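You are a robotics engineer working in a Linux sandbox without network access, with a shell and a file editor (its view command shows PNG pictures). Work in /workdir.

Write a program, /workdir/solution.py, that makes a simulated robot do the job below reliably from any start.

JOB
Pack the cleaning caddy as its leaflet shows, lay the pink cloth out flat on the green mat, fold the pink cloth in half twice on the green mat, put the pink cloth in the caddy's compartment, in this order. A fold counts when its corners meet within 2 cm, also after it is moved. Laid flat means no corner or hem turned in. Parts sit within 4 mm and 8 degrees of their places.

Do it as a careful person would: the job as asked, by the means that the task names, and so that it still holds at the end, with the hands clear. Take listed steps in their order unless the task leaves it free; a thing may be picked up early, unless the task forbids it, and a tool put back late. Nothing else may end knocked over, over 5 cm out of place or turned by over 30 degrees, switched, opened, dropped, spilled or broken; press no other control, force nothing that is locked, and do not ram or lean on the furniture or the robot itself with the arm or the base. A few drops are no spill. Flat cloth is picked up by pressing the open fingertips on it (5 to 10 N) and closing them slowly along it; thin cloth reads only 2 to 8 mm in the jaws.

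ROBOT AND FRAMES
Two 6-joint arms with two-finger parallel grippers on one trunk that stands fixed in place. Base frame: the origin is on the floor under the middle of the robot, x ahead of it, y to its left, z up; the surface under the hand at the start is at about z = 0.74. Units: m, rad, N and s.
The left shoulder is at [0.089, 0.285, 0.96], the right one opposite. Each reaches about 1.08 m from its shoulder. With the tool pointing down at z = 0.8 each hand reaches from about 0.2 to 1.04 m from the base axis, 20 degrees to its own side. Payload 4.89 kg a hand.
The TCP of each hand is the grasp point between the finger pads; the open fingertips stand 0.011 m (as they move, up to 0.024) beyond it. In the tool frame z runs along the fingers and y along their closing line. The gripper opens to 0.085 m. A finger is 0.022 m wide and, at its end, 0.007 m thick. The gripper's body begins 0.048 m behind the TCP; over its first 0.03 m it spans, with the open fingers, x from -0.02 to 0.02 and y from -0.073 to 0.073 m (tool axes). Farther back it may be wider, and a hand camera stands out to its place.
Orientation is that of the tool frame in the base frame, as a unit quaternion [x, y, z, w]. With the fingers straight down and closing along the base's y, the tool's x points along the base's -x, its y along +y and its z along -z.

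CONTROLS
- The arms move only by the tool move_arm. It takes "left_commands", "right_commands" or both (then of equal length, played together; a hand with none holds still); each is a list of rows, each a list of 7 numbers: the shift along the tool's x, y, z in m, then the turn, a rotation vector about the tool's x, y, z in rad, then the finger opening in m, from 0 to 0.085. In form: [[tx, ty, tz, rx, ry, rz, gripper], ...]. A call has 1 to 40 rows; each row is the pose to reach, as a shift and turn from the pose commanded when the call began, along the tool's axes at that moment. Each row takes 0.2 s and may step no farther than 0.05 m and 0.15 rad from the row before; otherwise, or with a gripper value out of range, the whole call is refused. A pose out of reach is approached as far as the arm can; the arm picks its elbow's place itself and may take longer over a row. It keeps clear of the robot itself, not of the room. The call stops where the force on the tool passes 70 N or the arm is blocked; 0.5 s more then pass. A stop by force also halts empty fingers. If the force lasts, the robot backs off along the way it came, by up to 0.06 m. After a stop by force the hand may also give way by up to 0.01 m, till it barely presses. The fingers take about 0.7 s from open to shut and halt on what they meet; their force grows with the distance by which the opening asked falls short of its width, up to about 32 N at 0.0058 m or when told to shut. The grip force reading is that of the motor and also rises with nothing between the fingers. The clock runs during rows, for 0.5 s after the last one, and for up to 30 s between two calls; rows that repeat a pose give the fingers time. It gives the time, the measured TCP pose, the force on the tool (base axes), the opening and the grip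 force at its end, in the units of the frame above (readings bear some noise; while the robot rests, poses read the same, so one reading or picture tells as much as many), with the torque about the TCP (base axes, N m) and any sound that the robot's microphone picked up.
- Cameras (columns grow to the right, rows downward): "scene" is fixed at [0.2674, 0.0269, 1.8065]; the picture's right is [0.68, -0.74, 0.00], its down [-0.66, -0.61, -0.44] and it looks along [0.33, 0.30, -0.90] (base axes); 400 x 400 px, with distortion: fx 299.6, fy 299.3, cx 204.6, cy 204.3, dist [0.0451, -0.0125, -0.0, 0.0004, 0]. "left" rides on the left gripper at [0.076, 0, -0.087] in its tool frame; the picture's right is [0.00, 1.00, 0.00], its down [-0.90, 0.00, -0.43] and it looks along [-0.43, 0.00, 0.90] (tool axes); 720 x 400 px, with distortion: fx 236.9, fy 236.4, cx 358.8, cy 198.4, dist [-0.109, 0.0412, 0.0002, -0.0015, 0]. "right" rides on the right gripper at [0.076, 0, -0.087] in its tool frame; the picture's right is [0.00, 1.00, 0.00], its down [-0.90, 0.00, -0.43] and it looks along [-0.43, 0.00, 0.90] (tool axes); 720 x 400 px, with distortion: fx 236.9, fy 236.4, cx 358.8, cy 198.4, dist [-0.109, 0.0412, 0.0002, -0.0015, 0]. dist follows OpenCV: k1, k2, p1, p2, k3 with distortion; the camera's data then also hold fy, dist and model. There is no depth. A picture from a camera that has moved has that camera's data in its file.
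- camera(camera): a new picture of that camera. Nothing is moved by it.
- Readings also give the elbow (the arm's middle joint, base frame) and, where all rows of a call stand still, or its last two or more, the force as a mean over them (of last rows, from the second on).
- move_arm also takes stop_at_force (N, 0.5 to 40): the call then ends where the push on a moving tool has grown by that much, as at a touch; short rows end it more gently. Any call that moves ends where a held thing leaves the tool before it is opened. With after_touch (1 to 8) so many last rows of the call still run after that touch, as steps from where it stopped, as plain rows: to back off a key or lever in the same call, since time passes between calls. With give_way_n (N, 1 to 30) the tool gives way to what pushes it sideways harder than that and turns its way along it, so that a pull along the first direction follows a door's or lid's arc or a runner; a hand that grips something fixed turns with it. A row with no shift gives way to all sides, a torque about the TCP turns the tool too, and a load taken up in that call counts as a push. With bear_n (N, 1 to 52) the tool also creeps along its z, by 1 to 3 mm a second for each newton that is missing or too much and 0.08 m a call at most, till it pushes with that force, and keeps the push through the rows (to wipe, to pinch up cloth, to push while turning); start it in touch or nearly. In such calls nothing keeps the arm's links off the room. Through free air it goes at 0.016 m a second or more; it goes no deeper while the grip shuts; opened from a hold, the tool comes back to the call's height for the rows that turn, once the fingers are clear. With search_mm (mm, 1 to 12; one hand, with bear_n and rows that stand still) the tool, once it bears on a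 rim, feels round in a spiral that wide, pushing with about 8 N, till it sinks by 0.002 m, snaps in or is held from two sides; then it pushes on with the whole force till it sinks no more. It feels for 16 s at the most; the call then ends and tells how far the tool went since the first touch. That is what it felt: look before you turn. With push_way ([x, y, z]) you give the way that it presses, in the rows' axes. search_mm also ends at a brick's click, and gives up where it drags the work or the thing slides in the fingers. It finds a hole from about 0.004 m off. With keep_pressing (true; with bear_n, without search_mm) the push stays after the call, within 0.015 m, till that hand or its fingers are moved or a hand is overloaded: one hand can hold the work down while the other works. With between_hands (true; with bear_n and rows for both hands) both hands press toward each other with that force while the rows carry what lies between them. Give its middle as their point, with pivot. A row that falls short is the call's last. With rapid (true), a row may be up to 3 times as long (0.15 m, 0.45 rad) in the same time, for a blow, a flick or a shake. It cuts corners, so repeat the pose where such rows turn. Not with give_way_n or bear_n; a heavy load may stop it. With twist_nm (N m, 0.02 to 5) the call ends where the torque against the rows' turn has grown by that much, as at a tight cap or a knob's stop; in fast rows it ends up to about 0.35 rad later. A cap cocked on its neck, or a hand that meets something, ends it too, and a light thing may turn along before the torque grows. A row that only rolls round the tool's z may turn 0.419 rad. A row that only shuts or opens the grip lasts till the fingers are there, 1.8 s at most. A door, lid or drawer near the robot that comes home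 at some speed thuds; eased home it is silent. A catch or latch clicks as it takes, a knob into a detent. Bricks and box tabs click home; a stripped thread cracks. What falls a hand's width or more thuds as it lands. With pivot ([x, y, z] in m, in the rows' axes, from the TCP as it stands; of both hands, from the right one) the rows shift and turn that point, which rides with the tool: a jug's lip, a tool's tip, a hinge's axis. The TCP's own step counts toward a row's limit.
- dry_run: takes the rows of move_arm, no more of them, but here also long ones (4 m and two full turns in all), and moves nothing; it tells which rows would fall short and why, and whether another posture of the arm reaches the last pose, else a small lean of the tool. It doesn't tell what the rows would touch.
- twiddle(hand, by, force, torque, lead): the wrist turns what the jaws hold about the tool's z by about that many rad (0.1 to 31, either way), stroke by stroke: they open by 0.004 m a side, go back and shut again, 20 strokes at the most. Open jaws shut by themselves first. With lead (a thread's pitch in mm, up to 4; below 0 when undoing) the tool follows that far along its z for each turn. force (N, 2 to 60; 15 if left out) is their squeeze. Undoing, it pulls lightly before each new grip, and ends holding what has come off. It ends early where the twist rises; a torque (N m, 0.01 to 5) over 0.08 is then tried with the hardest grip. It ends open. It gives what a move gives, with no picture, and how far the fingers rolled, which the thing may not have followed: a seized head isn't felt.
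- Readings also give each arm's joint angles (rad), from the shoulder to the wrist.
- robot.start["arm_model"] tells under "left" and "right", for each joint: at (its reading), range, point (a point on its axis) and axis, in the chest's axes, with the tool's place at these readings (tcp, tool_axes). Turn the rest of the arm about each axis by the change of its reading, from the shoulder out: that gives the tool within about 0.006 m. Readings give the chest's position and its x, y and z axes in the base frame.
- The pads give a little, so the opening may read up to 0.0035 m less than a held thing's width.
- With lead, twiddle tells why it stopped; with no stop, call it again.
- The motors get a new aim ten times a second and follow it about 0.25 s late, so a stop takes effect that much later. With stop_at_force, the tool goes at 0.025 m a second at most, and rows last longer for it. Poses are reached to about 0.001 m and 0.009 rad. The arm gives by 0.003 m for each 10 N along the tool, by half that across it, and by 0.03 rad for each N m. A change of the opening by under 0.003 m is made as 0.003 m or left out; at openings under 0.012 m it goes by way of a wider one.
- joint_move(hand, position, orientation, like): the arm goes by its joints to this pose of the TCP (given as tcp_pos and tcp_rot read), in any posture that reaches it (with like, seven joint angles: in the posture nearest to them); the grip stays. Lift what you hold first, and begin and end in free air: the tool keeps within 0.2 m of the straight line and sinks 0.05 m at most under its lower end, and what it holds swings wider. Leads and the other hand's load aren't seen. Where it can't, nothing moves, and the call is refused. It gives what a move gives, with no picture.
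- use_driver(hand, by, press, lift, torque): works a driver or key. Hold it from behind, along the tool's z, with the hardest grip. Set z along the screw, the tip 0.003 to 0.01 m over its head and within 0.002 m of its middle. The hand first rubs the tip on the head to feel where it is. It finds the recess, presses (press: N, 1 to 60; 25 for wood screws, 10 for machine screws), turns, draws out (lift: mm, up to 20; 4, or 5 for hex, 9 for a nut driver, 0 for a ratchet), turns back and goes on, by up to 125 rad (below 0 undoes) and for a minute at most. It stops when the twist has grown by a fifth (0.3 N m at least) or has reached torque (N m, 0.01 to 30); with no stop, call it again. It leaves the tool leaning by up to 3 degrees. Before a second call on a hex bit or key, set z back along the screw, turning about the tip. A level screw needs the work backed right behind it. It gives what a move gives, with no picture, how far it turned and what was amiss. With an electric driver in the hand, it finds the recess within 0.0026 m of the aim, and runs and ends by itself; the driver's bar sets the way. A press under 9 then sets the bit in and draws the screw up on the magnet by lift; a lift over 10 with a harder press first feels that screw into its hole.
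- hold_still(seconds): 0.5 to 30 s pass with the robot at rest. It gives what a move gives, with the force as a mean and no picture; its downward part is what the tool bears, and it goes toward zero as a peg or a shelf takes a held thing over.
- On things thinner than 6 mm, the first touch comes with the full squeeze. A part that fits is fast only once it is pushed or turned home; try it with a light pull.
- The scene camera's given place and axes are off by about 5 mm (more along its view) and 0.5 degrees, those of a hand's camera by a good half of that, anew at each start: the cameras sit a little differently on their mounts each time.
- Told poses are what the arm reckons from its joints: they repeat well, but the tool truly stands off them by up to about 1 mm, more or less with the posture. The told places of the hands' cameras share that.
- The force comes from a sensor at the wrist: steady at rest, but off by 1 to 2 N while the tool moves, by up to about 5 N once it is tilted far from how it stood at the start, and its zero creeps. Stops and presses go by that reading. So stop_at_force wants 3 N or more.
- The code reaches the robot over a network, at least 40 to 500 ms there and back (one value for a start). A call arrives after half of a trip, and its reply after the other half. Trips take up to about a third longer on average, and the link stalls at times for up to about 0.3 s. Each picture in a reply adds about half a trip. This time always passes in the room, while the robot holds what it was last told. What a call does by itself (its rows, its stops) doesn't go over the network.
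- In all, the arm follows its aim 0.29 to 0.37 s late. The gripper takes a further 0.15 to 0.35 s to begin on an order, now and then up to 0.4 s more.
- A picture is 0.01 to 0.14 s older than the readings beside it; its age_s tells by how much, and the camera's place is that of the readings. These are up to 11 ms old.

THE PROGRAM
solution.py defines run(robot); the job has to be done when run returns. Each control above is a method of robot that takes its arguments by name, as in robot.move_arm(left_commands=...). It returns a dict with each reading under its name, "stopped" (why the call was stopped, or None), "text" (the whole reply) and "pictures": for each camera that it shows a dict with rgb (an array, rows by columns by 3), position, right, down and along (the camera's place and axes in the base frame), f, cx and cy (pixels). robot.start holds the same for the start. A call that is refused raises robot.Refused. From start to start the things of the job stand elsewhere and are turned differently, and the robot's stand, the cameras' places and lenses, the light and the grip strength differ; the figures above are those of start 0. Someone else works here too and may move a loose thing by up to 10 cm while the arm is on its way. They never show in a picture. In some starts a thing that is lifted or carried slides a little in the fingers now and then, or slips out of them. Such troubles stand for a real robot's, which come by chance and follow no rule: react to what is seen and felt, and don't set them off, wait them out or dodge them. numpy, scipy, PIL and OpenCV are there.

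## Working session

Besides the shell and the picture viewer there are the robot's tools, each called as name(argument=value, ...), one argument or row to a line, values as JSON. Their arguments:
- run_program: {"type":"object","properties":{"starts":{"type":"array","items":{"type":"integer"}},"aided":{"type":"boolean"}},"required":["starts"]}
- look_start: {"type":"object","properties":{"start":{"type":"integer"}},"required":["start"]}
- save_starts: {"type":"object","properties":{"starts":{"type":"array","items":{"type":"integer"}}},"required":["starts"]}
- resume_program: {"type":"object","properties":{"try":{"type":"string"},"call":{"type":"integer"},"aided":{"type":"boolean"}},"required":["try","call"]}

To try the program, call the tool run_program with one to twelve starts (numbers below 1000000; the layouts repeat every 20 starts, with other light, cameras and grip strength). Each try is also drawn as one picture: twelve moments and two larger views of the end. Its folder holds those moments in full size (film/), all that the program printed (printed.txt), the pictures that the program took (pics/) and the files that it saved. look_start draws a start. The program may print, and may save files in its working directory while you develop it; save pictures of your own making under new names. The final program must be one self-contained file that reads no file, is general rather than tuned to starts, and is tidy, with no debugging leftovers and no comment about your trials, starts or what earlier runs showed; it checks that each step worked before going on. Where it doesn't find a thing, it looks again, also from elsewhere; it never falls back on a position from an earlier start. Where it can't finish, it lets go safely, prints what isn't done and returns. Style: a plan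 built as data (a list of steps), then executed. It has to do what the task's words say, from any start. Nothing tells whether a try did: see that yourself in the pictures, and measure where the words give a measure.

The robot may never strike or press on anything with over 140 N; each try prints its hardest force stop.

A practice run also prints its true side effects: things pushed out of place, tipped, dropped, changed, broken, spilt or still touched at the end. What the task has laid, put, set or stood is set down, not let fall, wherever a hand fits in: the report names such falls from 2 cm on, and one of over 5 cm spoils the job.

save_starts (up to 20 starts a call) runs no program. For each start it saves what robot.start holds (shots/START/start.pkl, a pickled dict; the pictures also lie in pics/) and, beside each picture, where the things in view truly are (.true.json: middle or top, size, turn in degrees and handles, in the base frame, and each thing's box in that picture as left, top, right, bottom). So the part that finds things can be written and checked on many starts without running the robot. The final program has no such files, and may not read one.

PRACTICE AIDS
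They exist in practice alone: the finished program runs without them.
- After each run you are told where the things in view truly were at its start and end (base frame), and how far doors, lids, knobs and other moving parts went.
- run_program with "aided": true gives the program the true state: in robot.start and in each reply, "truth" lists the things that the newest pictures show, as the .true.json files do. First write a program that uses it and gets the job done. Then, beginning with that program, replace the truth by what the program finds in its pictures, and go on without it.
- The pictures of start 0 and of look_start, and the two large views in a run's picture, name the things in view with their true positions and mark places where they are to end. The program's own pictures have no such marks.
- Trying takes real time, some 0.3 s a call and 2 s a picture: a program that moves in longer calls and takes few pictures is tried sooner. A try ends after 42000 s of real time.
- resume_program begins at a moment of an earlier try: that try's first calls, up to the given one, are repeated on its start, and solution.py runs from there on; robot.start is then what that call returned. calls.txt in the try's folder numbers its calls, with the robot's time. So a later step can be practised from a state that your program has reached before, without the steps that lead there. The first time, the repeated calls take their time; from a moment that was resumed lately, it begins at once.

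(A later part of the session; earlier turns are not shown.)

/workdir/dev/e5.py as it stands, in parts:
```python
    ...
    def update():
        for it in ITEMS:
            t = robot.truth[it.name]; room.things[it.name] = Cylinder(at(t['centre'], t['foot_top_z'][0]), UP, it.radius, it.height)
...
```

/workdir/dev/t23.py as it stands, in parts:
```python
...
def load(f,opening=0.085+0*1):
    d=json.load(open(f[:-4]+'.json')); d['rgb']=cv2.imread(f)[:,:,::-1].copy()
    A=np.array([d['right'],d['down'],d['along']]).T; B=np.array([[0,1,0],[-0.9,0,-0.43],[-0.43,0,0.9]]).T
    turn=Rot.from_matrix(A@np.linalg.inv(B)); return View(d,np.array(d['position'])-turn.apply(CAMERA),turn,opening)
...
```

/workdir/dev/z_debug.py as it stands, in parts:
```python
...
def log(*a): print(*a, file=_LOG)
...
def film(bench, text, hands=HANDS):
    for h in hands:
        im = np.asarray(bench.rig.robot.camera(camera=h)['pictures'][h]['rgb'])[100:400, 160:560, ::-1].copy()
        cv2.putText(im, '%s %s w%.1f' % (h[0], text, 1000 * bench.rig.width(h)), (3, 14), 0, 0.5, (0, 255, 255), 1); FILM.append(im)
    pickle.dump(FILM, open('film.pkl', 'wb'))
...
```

View /workdir/my/a.png

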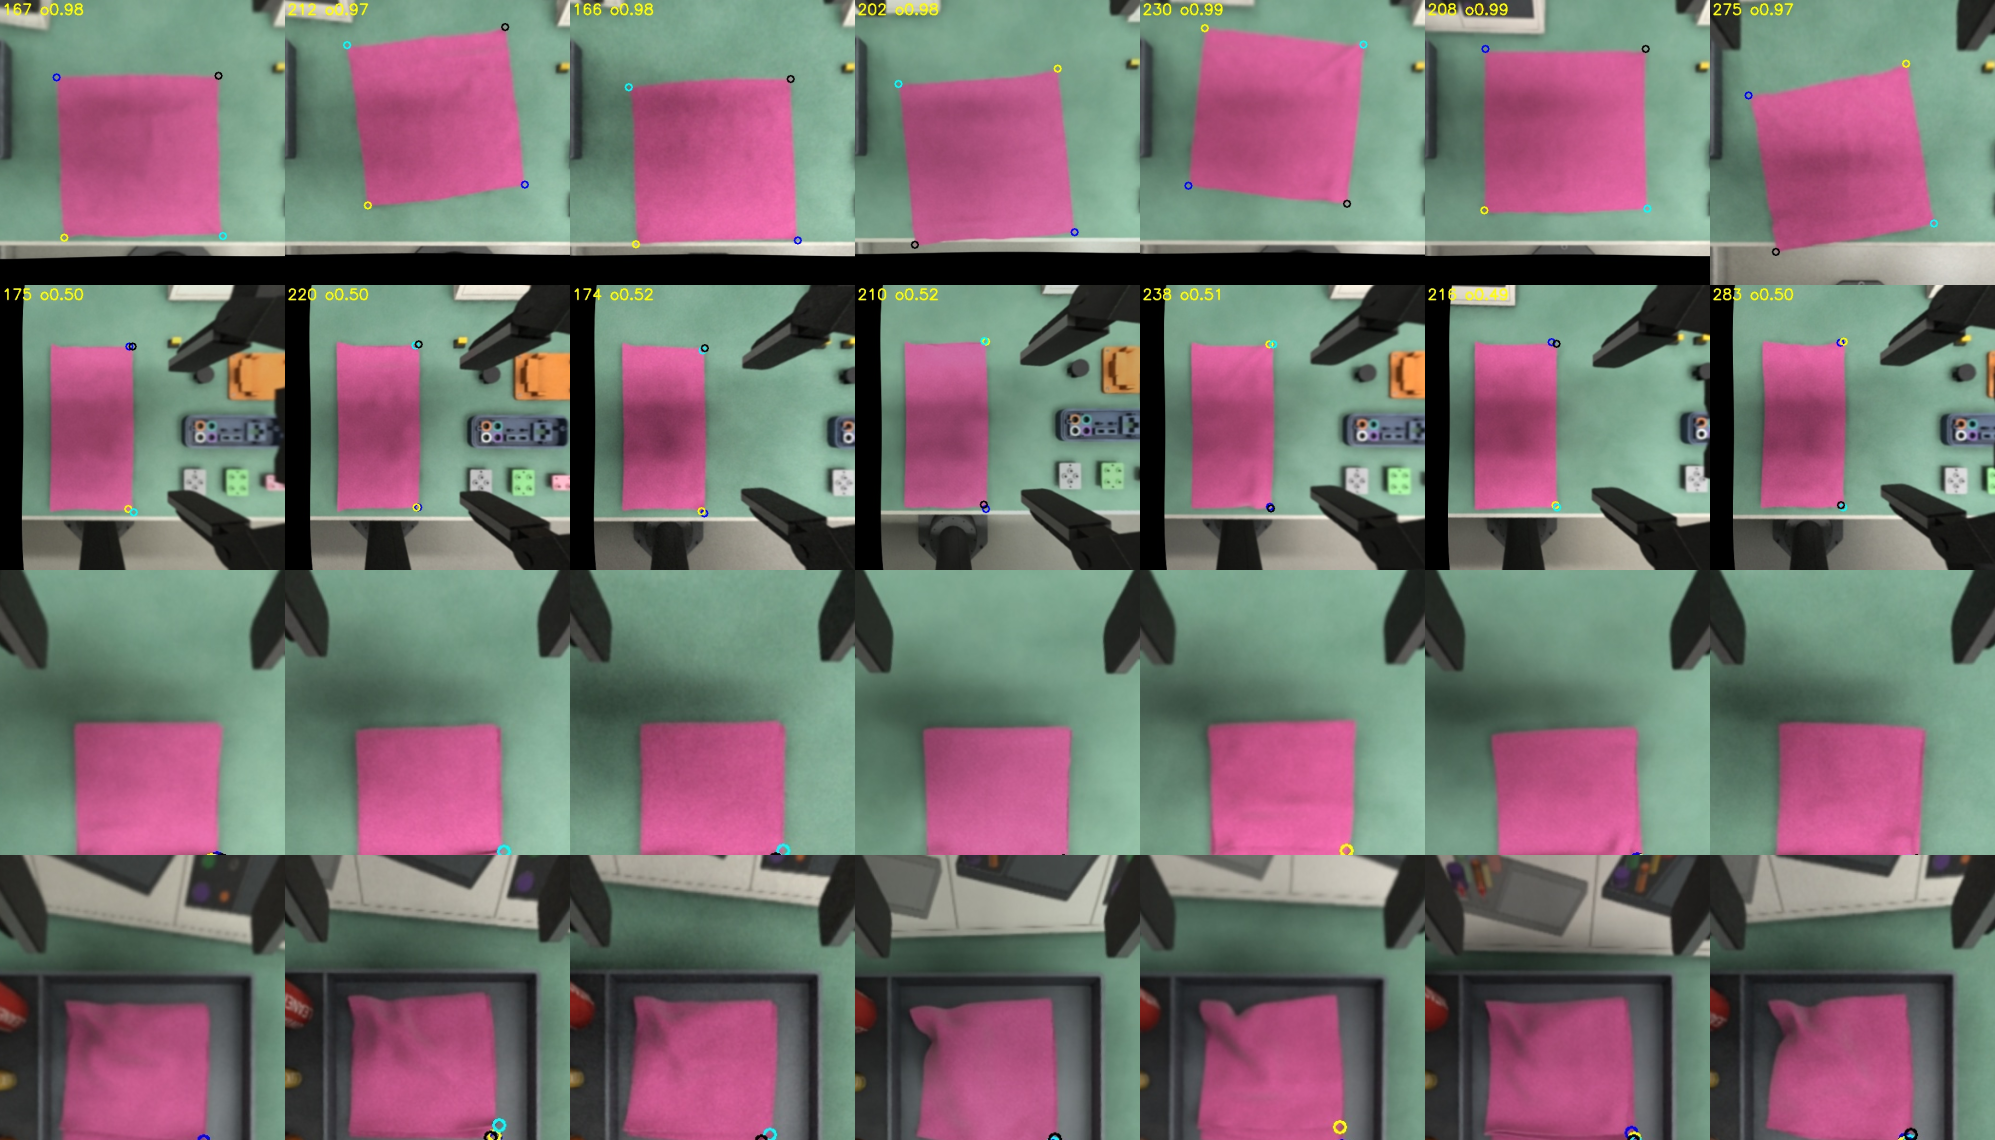

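```bash
cd /workdir/runs; python3 - <<'E'
import pickle,cv2,numpy as np
rows=[]
for s in (412,414,418,416):
    F=pickle.load(open('039_start%d/film.pkl'%s,'rb'))
    F=F[-15:-5]
    rows.append(np.hstack([F[i] for i in (3,5,7,9)]+[F[8]]))
cv2.imwrite('/workdir/my/a.png',np.vstack(rows))
E
sed -n '/== fold the cloth in half again/,/== put/p' 039_start412/log.txt | cut -c1-220
```

```text
== fold the cloth in half again
   drapes -0.006452833408834777
   part [-0.006, -0.007, -0.078, -0.009, -0.01]
#176 t=416.7 l[0.6553, 0.0928, 0.7711] F[0.4, -0.6, -0.3] w0.0400 r[0.6557, -0.0251, 0.7705] F[-0.4, -0.5, 0.3] w0.0405  (13s)
#177 pic left
#178 pic right
#179 t=427.5 l[0.6437, 0.0915, 0.7652] F[1.4, 0.7, 7.9] M[-0.09, 0.09, -0.01] w0.0035 r[0.6437, -0.0255, 0.7655] F[0.9, 0.7, 7.4] M[0.0, 0.03, -0.02] w0.0059 bear_n=7  (178s)
   TRUE worked [[0.641, -0.034, 0.741], [0.376, -0.035, 0.743], [0.374, -0.043, 0.749], [0.642, -0.038, 0.745]] 01 265 23 268 03 6 12 10 02 267 13 266 open 0.46
#180 pic left
#181 pic right
#182 t=430.7 l[0.5821, 0.0921, 0.8155] F[0.1, -1.2, -0.7] w0.0035 r[0.5821, -0.0258, 0.8165] F[0.5, 0.1, -0.4] w0.0049  (40s)
   TRUE lifted [[0.583, -0.034, 0.792], [0.376, -0.035, 0.743], [0.374, -0.043, 0.749], [0.583, -0.039, 0.796]] 01 213 23 214 03 6 12 10 02 214 13 214 open 0.36
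#183 pic left
#184 pic right
#185 t=436.1 l[0.3881, 0.0928, 0.7771] F[-0.2, -0.9, 0.4] w0.0032 r[0.3865, -0.0255, 0.777] F[-0.3, -0.6, -2.0] w0.0049  (73s)
   TRUE laid [[0.402, -0.034, 0.758], [0.374, -0.035, 0.744], [0.372, -0.042, 0.75], [0.399, -0.038, 0.762]] 01 31 23 30 03 6 12 9 02 32 13 31 open 0.24
#186 pic left
#187 pic right
#188 t=438.9 l[0.3881, 0.0927, 0.7771] F[-0.2, -0.1, 0.4] w0.0351 r[0.3856, -0.0262, 0.7769] F[-0.5, -1.6, -2.4] w0.0348  (19s)
   TRUE opened [[0.394, -0.031, 0.769], [0.373, -0.035, 0.741], [0.37, -0.041, 0.742], [0.388, -0.035, 0.772]] 01 35 23 35 03 8 12 7 02 37 13 34 open 0.24
#189 pic left
#190 pic right
#191 t=441.1 l[0.3881, 0.0927, 0.7771] F[-0.2, -0.3, 0.5] w0.0351 r[0.3856, -0.0262, 0.7769] F[-0.8, -1.5, -2.4] w0.0348  (9s)
#192 t=442.4 l[0.3452, 0.0935, 0.8323] F[0.2, -0.9, 0.3] w0.0351 r[0.3434, -0.0259, 0.8317] F[-0.2, -1.5, -2.3] w0.0348  (8s)
   part [0.0, -0.001, -0.002, -0.003, -0.004]
#193 t=447.4 l[0.5072, 0.0334, 0.9217] F[0.3, 0.1, -0.6] w0.0853 r[0.319, -0.2076, 1.0607] F[-0.2, 0.1, -0.6] w0.0853  (10s)
#194 pic left
   TRUE seen 14 [[0.381, -0.034, 0.764], [0.373, -0.035, 0.741], [0.37, -0.042, 0.745], [0.379, -0.039, 0.763]] 01 24 23 20 03 5 12 9 02 23 13 23 open 0.24
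   folded? sides [0.1432 0.1446 0.1498 0.144 ] stray 0.0028
== put the cloth in the compartment
```

View /workdir/my/a.png

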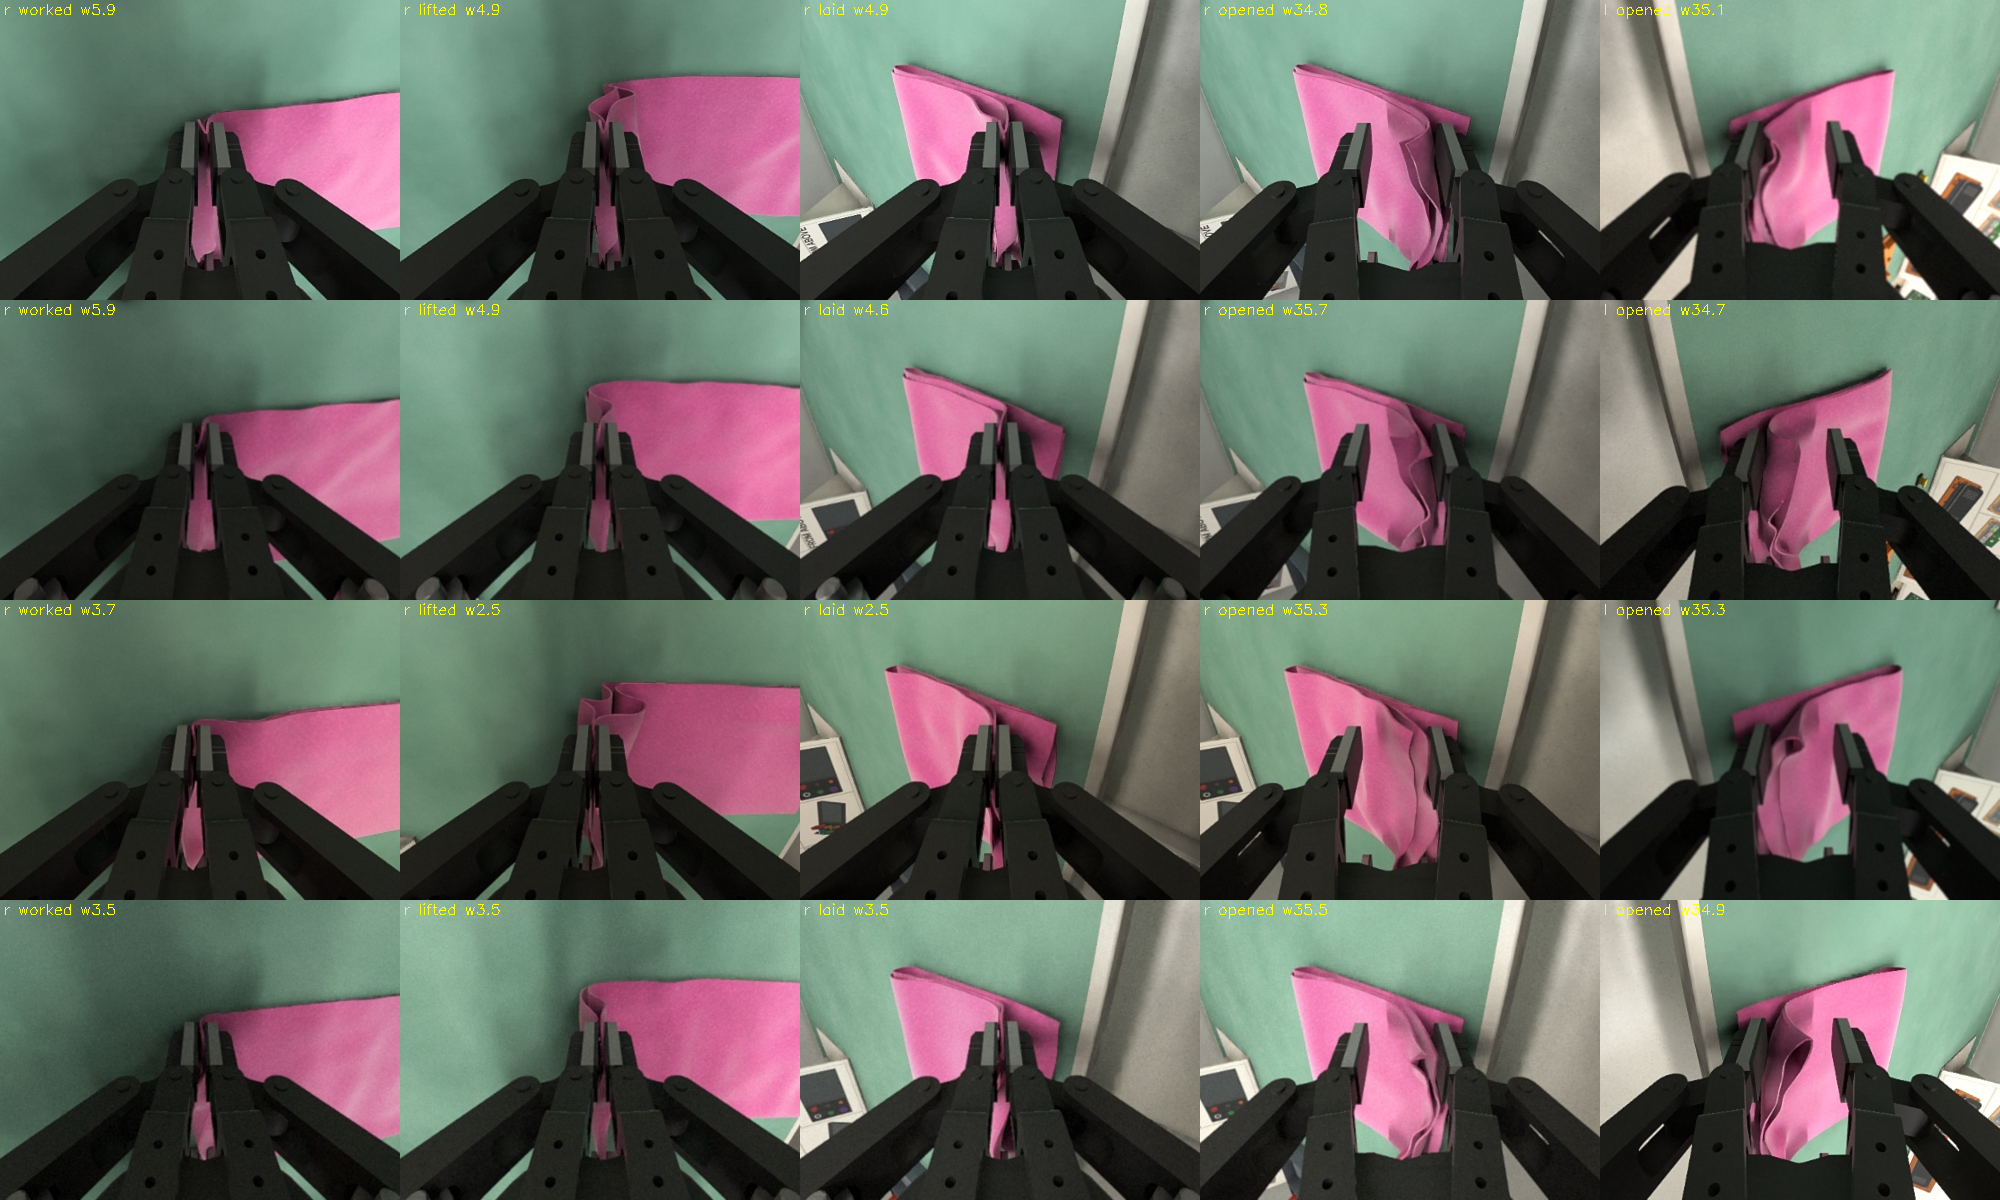

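```bash
cd /workdir/runs; cat > ../dev/landings.py <<'E'
import sys,re,glob,cv2,numpy as np
ims=[]
for d in sys.argv[1:]:
    L=open(d+'/log.txt').read().split('\n'); info=None; pin={}
    for l in L:
        if 'MOVE' in l: info=dict(kind=l.split()[1],over='OVER' in l); pin={}
        m=re.search(r'PINCH (\w+) try (\d) open \S+ w (\S+) corner (\d) (\d+)mm',l)
        if m: pin[m[1]]=(float(m[3]),int(m[5]),int(m[2]))
        m=re.search(r'span (\S+) way (-?\d)',l)
        if m and info: info.update(span=float(m[1]),way=int(m[2]))
        if 'TRUE laid' in l and info: info['laid']=eval(re.search(r'\[\[.*\]\]',l)[0])
        m=re.search(r'TRUE seen (\d+)',l)
        if m and info:
            if info['kind']=='spread' and 'laid' in info and 'span' in info and info['span']<0.275 and all(p[1]<40 for p in pin.values()) and len(pin)==2:
                im=cv2.imread('%s/snap_%02d.jpg'%(d,int(m[1])))[40:500,40:480]
                im=cv2.resize(im,(330,330),interpolation=cv2.INTER_AREA)
                cv2.putText(im,'%s #%s way%d %s sp%d'%(d[-3:],m[1],info['way'],'OVER'*info['over'],1000*info['span']),(3,14),0,0.5,(255,255,255),1)
                cv2.putText(im,' '.join('%s w%.1f@%d'%(h[0],1000*p[0],p[1]) for h,p in pin.items()),(3,324),0,0.5,(0,0,255),1)
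                ims.append((info['way'],im))
            info=None
ims=[i for w in (1,-1) for ww,i in ims if ww==w]
while len(ims)%6: ims.append(ims[0]*0)
cv2.imwrite('/workdir/my/a.png',np.vstack([np.hstack(ims[i:i+6]) for i in range(0,len(ims),6)]))
E
python3 ../dev/landings.py 039_start4*
```

```text
(no output)
```

View /workdir/my/a.png

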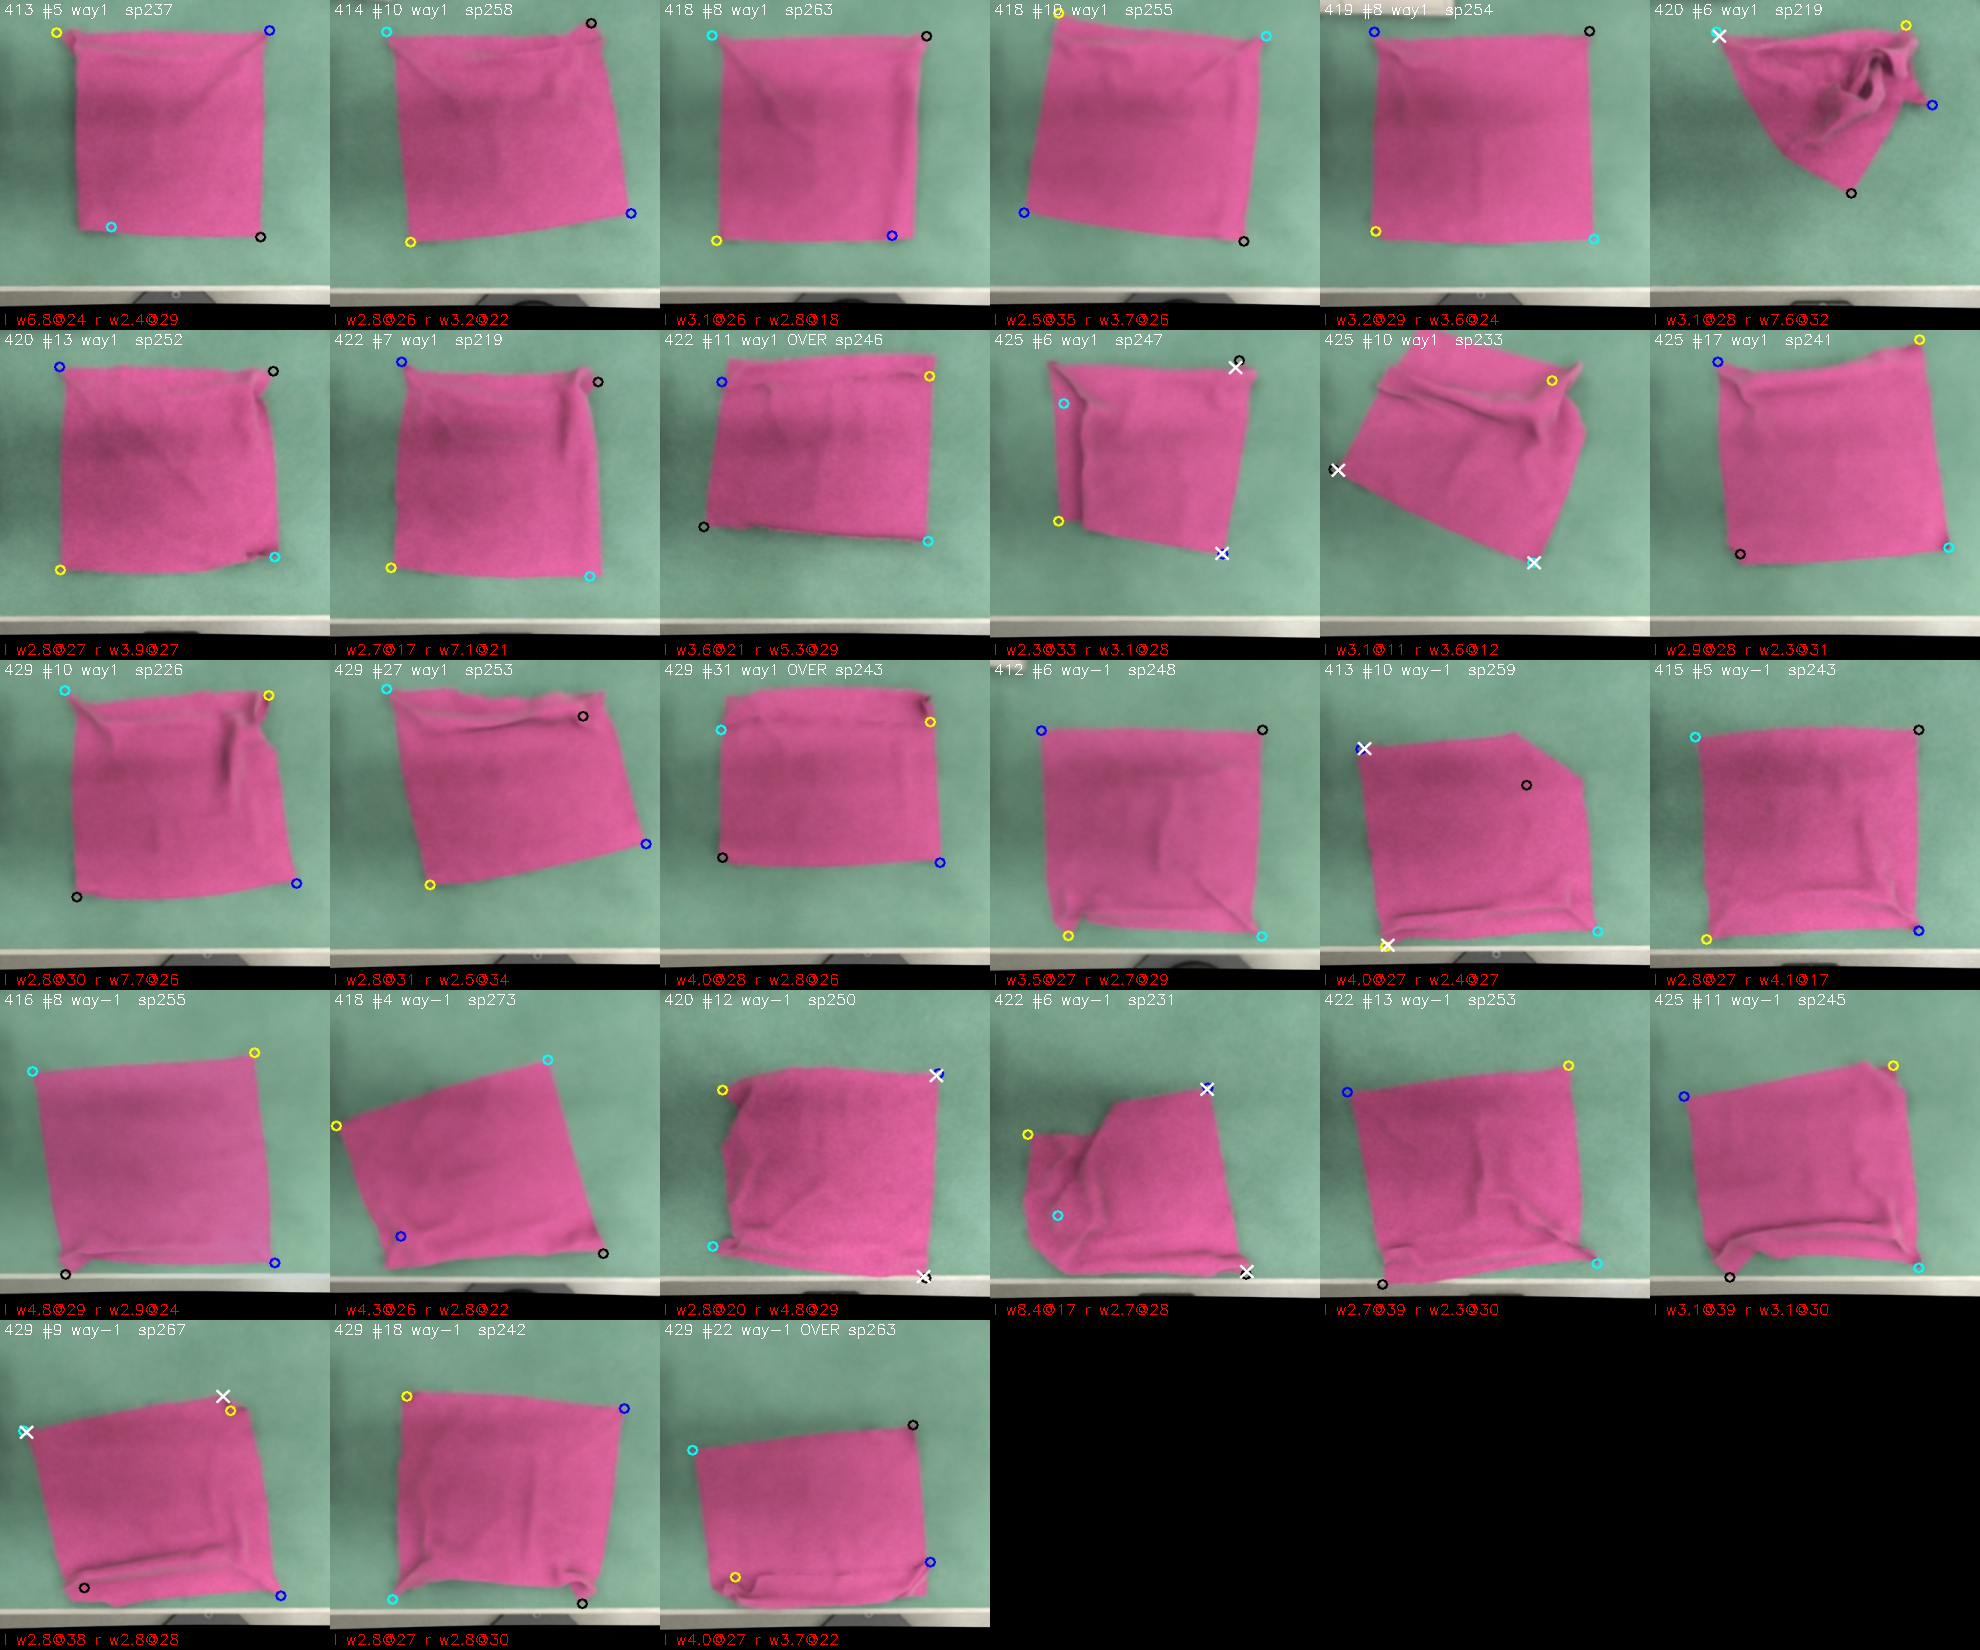

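```bash
cd /workdir/runs; cat 03[0-9]_start*/log.txt | grep -E 'PINCH .* try 0 open 0.040' | python3 -c "
import sys,re,collections
c=collections.defaultdict(list)
for l in sys.stdin:
    m=re.search(r'w (\S+) corner (\d) (\d+)mm',l)
    k=int(m[2]) if int(m[3])<36 else ('mid' if 110<int(m[3])<140 else 'other')
    c[k].append(float(m[1]))
import numpy as np
for k,v in c.items():
    v=np.array(v); print(k,len(v),'miss %.2f single %.2f thick %.2f'%((v<0.00215).mean(),((v>=0.00215)&(v<0.0034)).mean(),(v>=0.0034).mean()))
"; sed -n '/TRUE seen 13/,$p' 039_start420/log.txt | cut -c1-250 | head -60
```

```text
mid 35 miss 0.00 single 0.94 thick 0.06
0 50 miss 0.00 single 0.62 thick 0.38
2 43 miss 0.02 single 0.86 thick 0.12
1 51 miss 0.29 single 0.47 thick 0.24
other 34 miss 0.06 single 0.26 thick 0.68
3 63 miss 0.38 single 0.40 thick 0.22
   TRUE seen 13 [[0.802, 0.166, 0.741], [0.521, 0.163, 0.748], [0.54, -0.11, 0.773], [0.796, -0.118, 0.741]] 01 281 23 258 03 284 12 275 02 382 13 393 open 0.9
   flat? sides [0.289 0.294 0.271 0.27 ] stray 0.015 area 0.905 [0.048 0.078 0.081 0.063]
   corner depths [ 7.4 14.2  1.2  1.3]
   MOVE stroke 5
   stroke lack 0.009 gap 0.005 [[0.657, 0.164], [0.663, -0.121]]
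   part [0.021]
#345 t=932.0 l[0.6564, 0.1298, 0.7723] F[-0.3, 0.2, 0.6] w0.0000 r[0.6611, -0.0835, 0.7711] F[0.2, -0.2, 0.6] w0.0000  (9s)
#346 t=934.0 l[0.6573, 0.1388, 0.7659] F[-0.5, -2.2, 2.6] M[-0.05, -0.11, 0.02] w0.0000 r[0.6628, -0.0956, 0.7649] F[0.6, 3.3, 6.5] M[0.07, 0.08, -0.02] w0.0000 bear_n=4  (12s)
#347 t=935.4 l[0.6572, 0.139, 0.7846] F[-0.3, 0.1, -0.3] w0.0000 r[0.6624, -0.0964, 0.7817] F[0.0, -0.7, -0.6] w0.0000  (10s)
   TRUE stroked [[0.804, 0.166, 0.741], [0.52, 0.161, 0.749], [0.54, -0.112, 0.773], [0.81, -0.123, 0.741]] 01 284 23 272 03 289 12 275 02 385 13 406 open 0.94
   stroke lack 0.028 gap 0.005 [[0.77, 0.158], [0.772, -0.108]]
   part [0.021]
#348 t=937.7 l[0.7706, 0.1202, 0.7725] F[-0.3, 0.1, 0.7] w0.0000 r[0.772, -0.0705, 0.7716] F[0.4, -0.3, 0.3] w0.0000  (6s)
#349 t=939.9 l[0.7705, 0.1424, 0.766] F[-0.9, -2.1, 3.4] M[-0.06, -0.04, 0.03] w0.0000 r[0.7728, -0.091, 0.7648] F[-0.1, 3.3, 4.6] M[0.11, -0.05, 0.0] w0.0000 bear_n=4  (14s)
#350 t=941.3 l[0.7694, 0.1424, 0.7843] F[-0.1, 0.9, -0.1] w0.0000 r[0.7723, -0.0924, 0.7824] F[-0.3, -0.7, 0.2] w0.0000  (10s)
   TRUE stroked [[0.807, 0.167, 0.741], [0.518, 0.16, 0.748], [0.542, -0.11, 0.773], [0.813, -0.125, 0.741]] 01 289 23 273 03 292 12 272 02 385 13 410 open 0.96
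   stroke lack 0.008 gap 0.005 [[0.802, 0.025], [0.516, 0.018]]
   part [0.01]
#351 t=944.6 l[0.7649, 0.024, 0.7715] F[-0.8, 0.3, 0.4] w0.0000 r[0.5533, 0.0191, 0.7705] F[0.0, -0.5, 0.2] w0.0000  (9s)
#352 t=946.5 l[0.7754, 0.0245, 0.7661] F[-3.9, -0.2, 6.0] M[0.01, -0.08, 0.02] w0.0000 r[0.5424, 0.0191, 0.7651] F[4.0, -0.4, 5.1] M[0.09, 0.08, 0.02] w0.0000 bear_n=4  (16s)
#353 t=948.0 l[0.7764, 0.0243, 0.7837] F[-0.6, 0.0, 0.2] w0.0000 r[0.5413, 0.0187, 0.7823] F[0.2, -0.2, -0.2] w0.0000  (12s)
   TRUE stroked [[0.807, 0.167, 0.741], [0.518, 0.161, 0.749], [0.542, -0.109, 0.774], [0.814, -0.125, 0.741]] 01 289 23 274 03 292 12 272 02 384 13 412 open 0.95
   stroke lack 0.013 gap 0.005 [[0.801, 0.132], [0.52, 0.134]]
   part [0.009]
#354 t=950.5 l[0.7624, 0.1326, 0.7706] F[-0.2, -0.2, 1.1] w0.0000 r[0.5564, 0.1339, 0.771] F[0.3, 0.2, 0.2] w0.0000  (8s)
#355 t=952.5 l[0.7773, 0.1318, 0.7663] F[-1.2, -0.1, 0.0] M[0.0, -0.17, 0.02] w0.0000 r[0.5433, 0.134, 0.7649] F[1.2, -0.1, 6.0] M[0.05, -0.06, -0.03] w0.0000 bear_n=4  (10s)
#356 t=953.9 l[0.7771, 0.132, 0.7859] F[-0.1, 0.2, 0.1] w0.0000 r[0.543, 0.1331, 0.7816] F[0.0, -0.2, -0.5] w0.0000  (6s)
   TRUE stroked [[0.803, 0.17, 0.741], [0.511, 0.158, 0.754], [0.542, -0.109, 0.773], [0.814, -0.123, 0.741]] 01 293 23 274 03 293 12 269 02 383 13 413 open 0.96
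   stroke lack 0.031 gap 0.005 [[0.798, -0.08], [0.535, -0.092]]
   part [0.011]
#357 t=957.0 l[0.762, -0.0818, 0.7716] F[-0.2, 0.4, 0.4] w0.0000 r[0.5732, -0.0907, 0.7713] F[0.0, -0.4, 0.3] w0.0000  (7s)
#358 t=959.2 l[0.7796, -0.0817, 0.766] F[-13.3, 0.8, 6.6] M[-0.09, 0.18, -0.01] w0.0000 r[0.5529, -0.0914, 0.7648] F[12.7, 0.0, 2.3] M[0.01, -0.19, -0.01] w0.0000 bear_n=4  (14s)
#359 t=960.6 l[0.7796, -0.0814, 0.7821] F[-11.0, -0.4, 0.5] w0.0000 r[0.5529, -0.0916, 0.7838] F[10.9, 0.0, -0.6] w0.0000  (11s)
   TRUE stroked [[0.803, 0.166, 0.741], [0.514, 0.157, 0.754], [0.543, -0.112, 0.789], [0.811, -0.124, 0.741]] 01 289 23 273 03 290 12 273 02 384 13 409 open 0.94
   part [0.044]
#360 t=963.6 l[0.6372, 0.0254, 1.1131] F[-0.3, -0.2, 0.2] w0.0851 r[0.4146, -0.3066, 1.0613] F[0.2, -0.2, 0.2] w0.0851  (17s)
#361 pic left
   TRUE seen 14 [[0.234, -0.33, 0.002], [0.447, -0.264, 0.008], [0.558, -0.118, 0.011], [0.422, -0.281, 0.001]] 01 223 23 213 03 194 12 183 02 387 13 31 open 0.36
   part [0.169]
#362 t=965.6 l[0.7602, 0.025, 1.1126] F[-0.4, -0.1, 0.1] w0.0851 r[0.414, -0.3077, 1.06] F[0.1, -0.1, -0.2] w0.0851  (6s)
#363 pic left
   TRUE seen 15 [[0.234, -0.33, 0.002], [0.447, -0.264, 0.008], [0.558, -0.118, 0.011], [0.422, -0.281, 0.001]] 01 223 23 213 03 194 12 183 02 387 13 31 open 0.36
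   part [0.169]
#364 t=968.1 l[0.5601, 0.0265, 1.1133] F[-0.7, 0.3, 0.6] w0.0851 r[0.4138, -0.3075, 1.0602] F[0.1, 0.0, 0.1] w0.0851  (4s)
#365 pic left
   TRUE seen 16 [[0.234, -0.33, 0.002], [0.447, -0.264, 0.008], [0.558, -0.118, 0.011], [0.422, -0.281, 0.001]] 01 223 23 213 03 194 12 183 02 387 13 31 open 0.36
   part [0.165]
#366 t=970.7 l[0.6405, 0.2453, 1.1137] F[-0.4, -0.1, 0.8] w0.0851 r[0.414, -0.3075, 1.0602] F[0.0, -0.1, 0.2] w0.0851  (5s)
#367 pic left
   TRUE seen 17 [[0.234, -0.33, 0.002], [0.447, -0.264, 0.008], [0.558, -0.118, 0.011], [0.422, -0.281, 0.001]] 01 223 23 213 03 194 12 183 02 387 13 31 open 0.36
   part [0.154]
#368 t=973.9 l[0.638, -0.1254, 1.1103] F[0.2, 0.1, 0.0] w0.0851 r[0.4138, -0.3077, 1.0591] F[0.2, -0.3, 0.2] w0.0851  (6s)
#369 pic left
   TRUE seen 18 [[0.234, -0.33, 0.002], [0.447, -0.264, 0.008], [0.558, -0.118, 0.011], [0.422, -0.281, 0.001]] 01 223 23 213 03 194 12 183 02 387 13 31 open 0.36
TROUBLE the cloth is not to be seen whole
#370 t=975.9 l[0.6382, -0.1251, 1.1103] F[-0.4, 0.5, 0.4] w0.0400 r[0.4138, -0.3073, 1.0592] F[0.3, -0.1, 0.3] w0.0403  (3s)
#371 t=979.9 l[0.4127, 0.478, 1.0625] F[-0.4, 0.3, 0.3] w0.0851 r[0.4141, -0.3076, 1.0601] F[0.0, 0.1, 0.2] w0.0851  (9s)
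#372 t=981.1 l[0.4144, 0.4788, 1.0608] F[-0.1, 0.6, 0.1] w0.0851 r[0.4141, -0.3076, 1.06] F[0.0, -0.1, -0.1] w0.0851  (3s)
```

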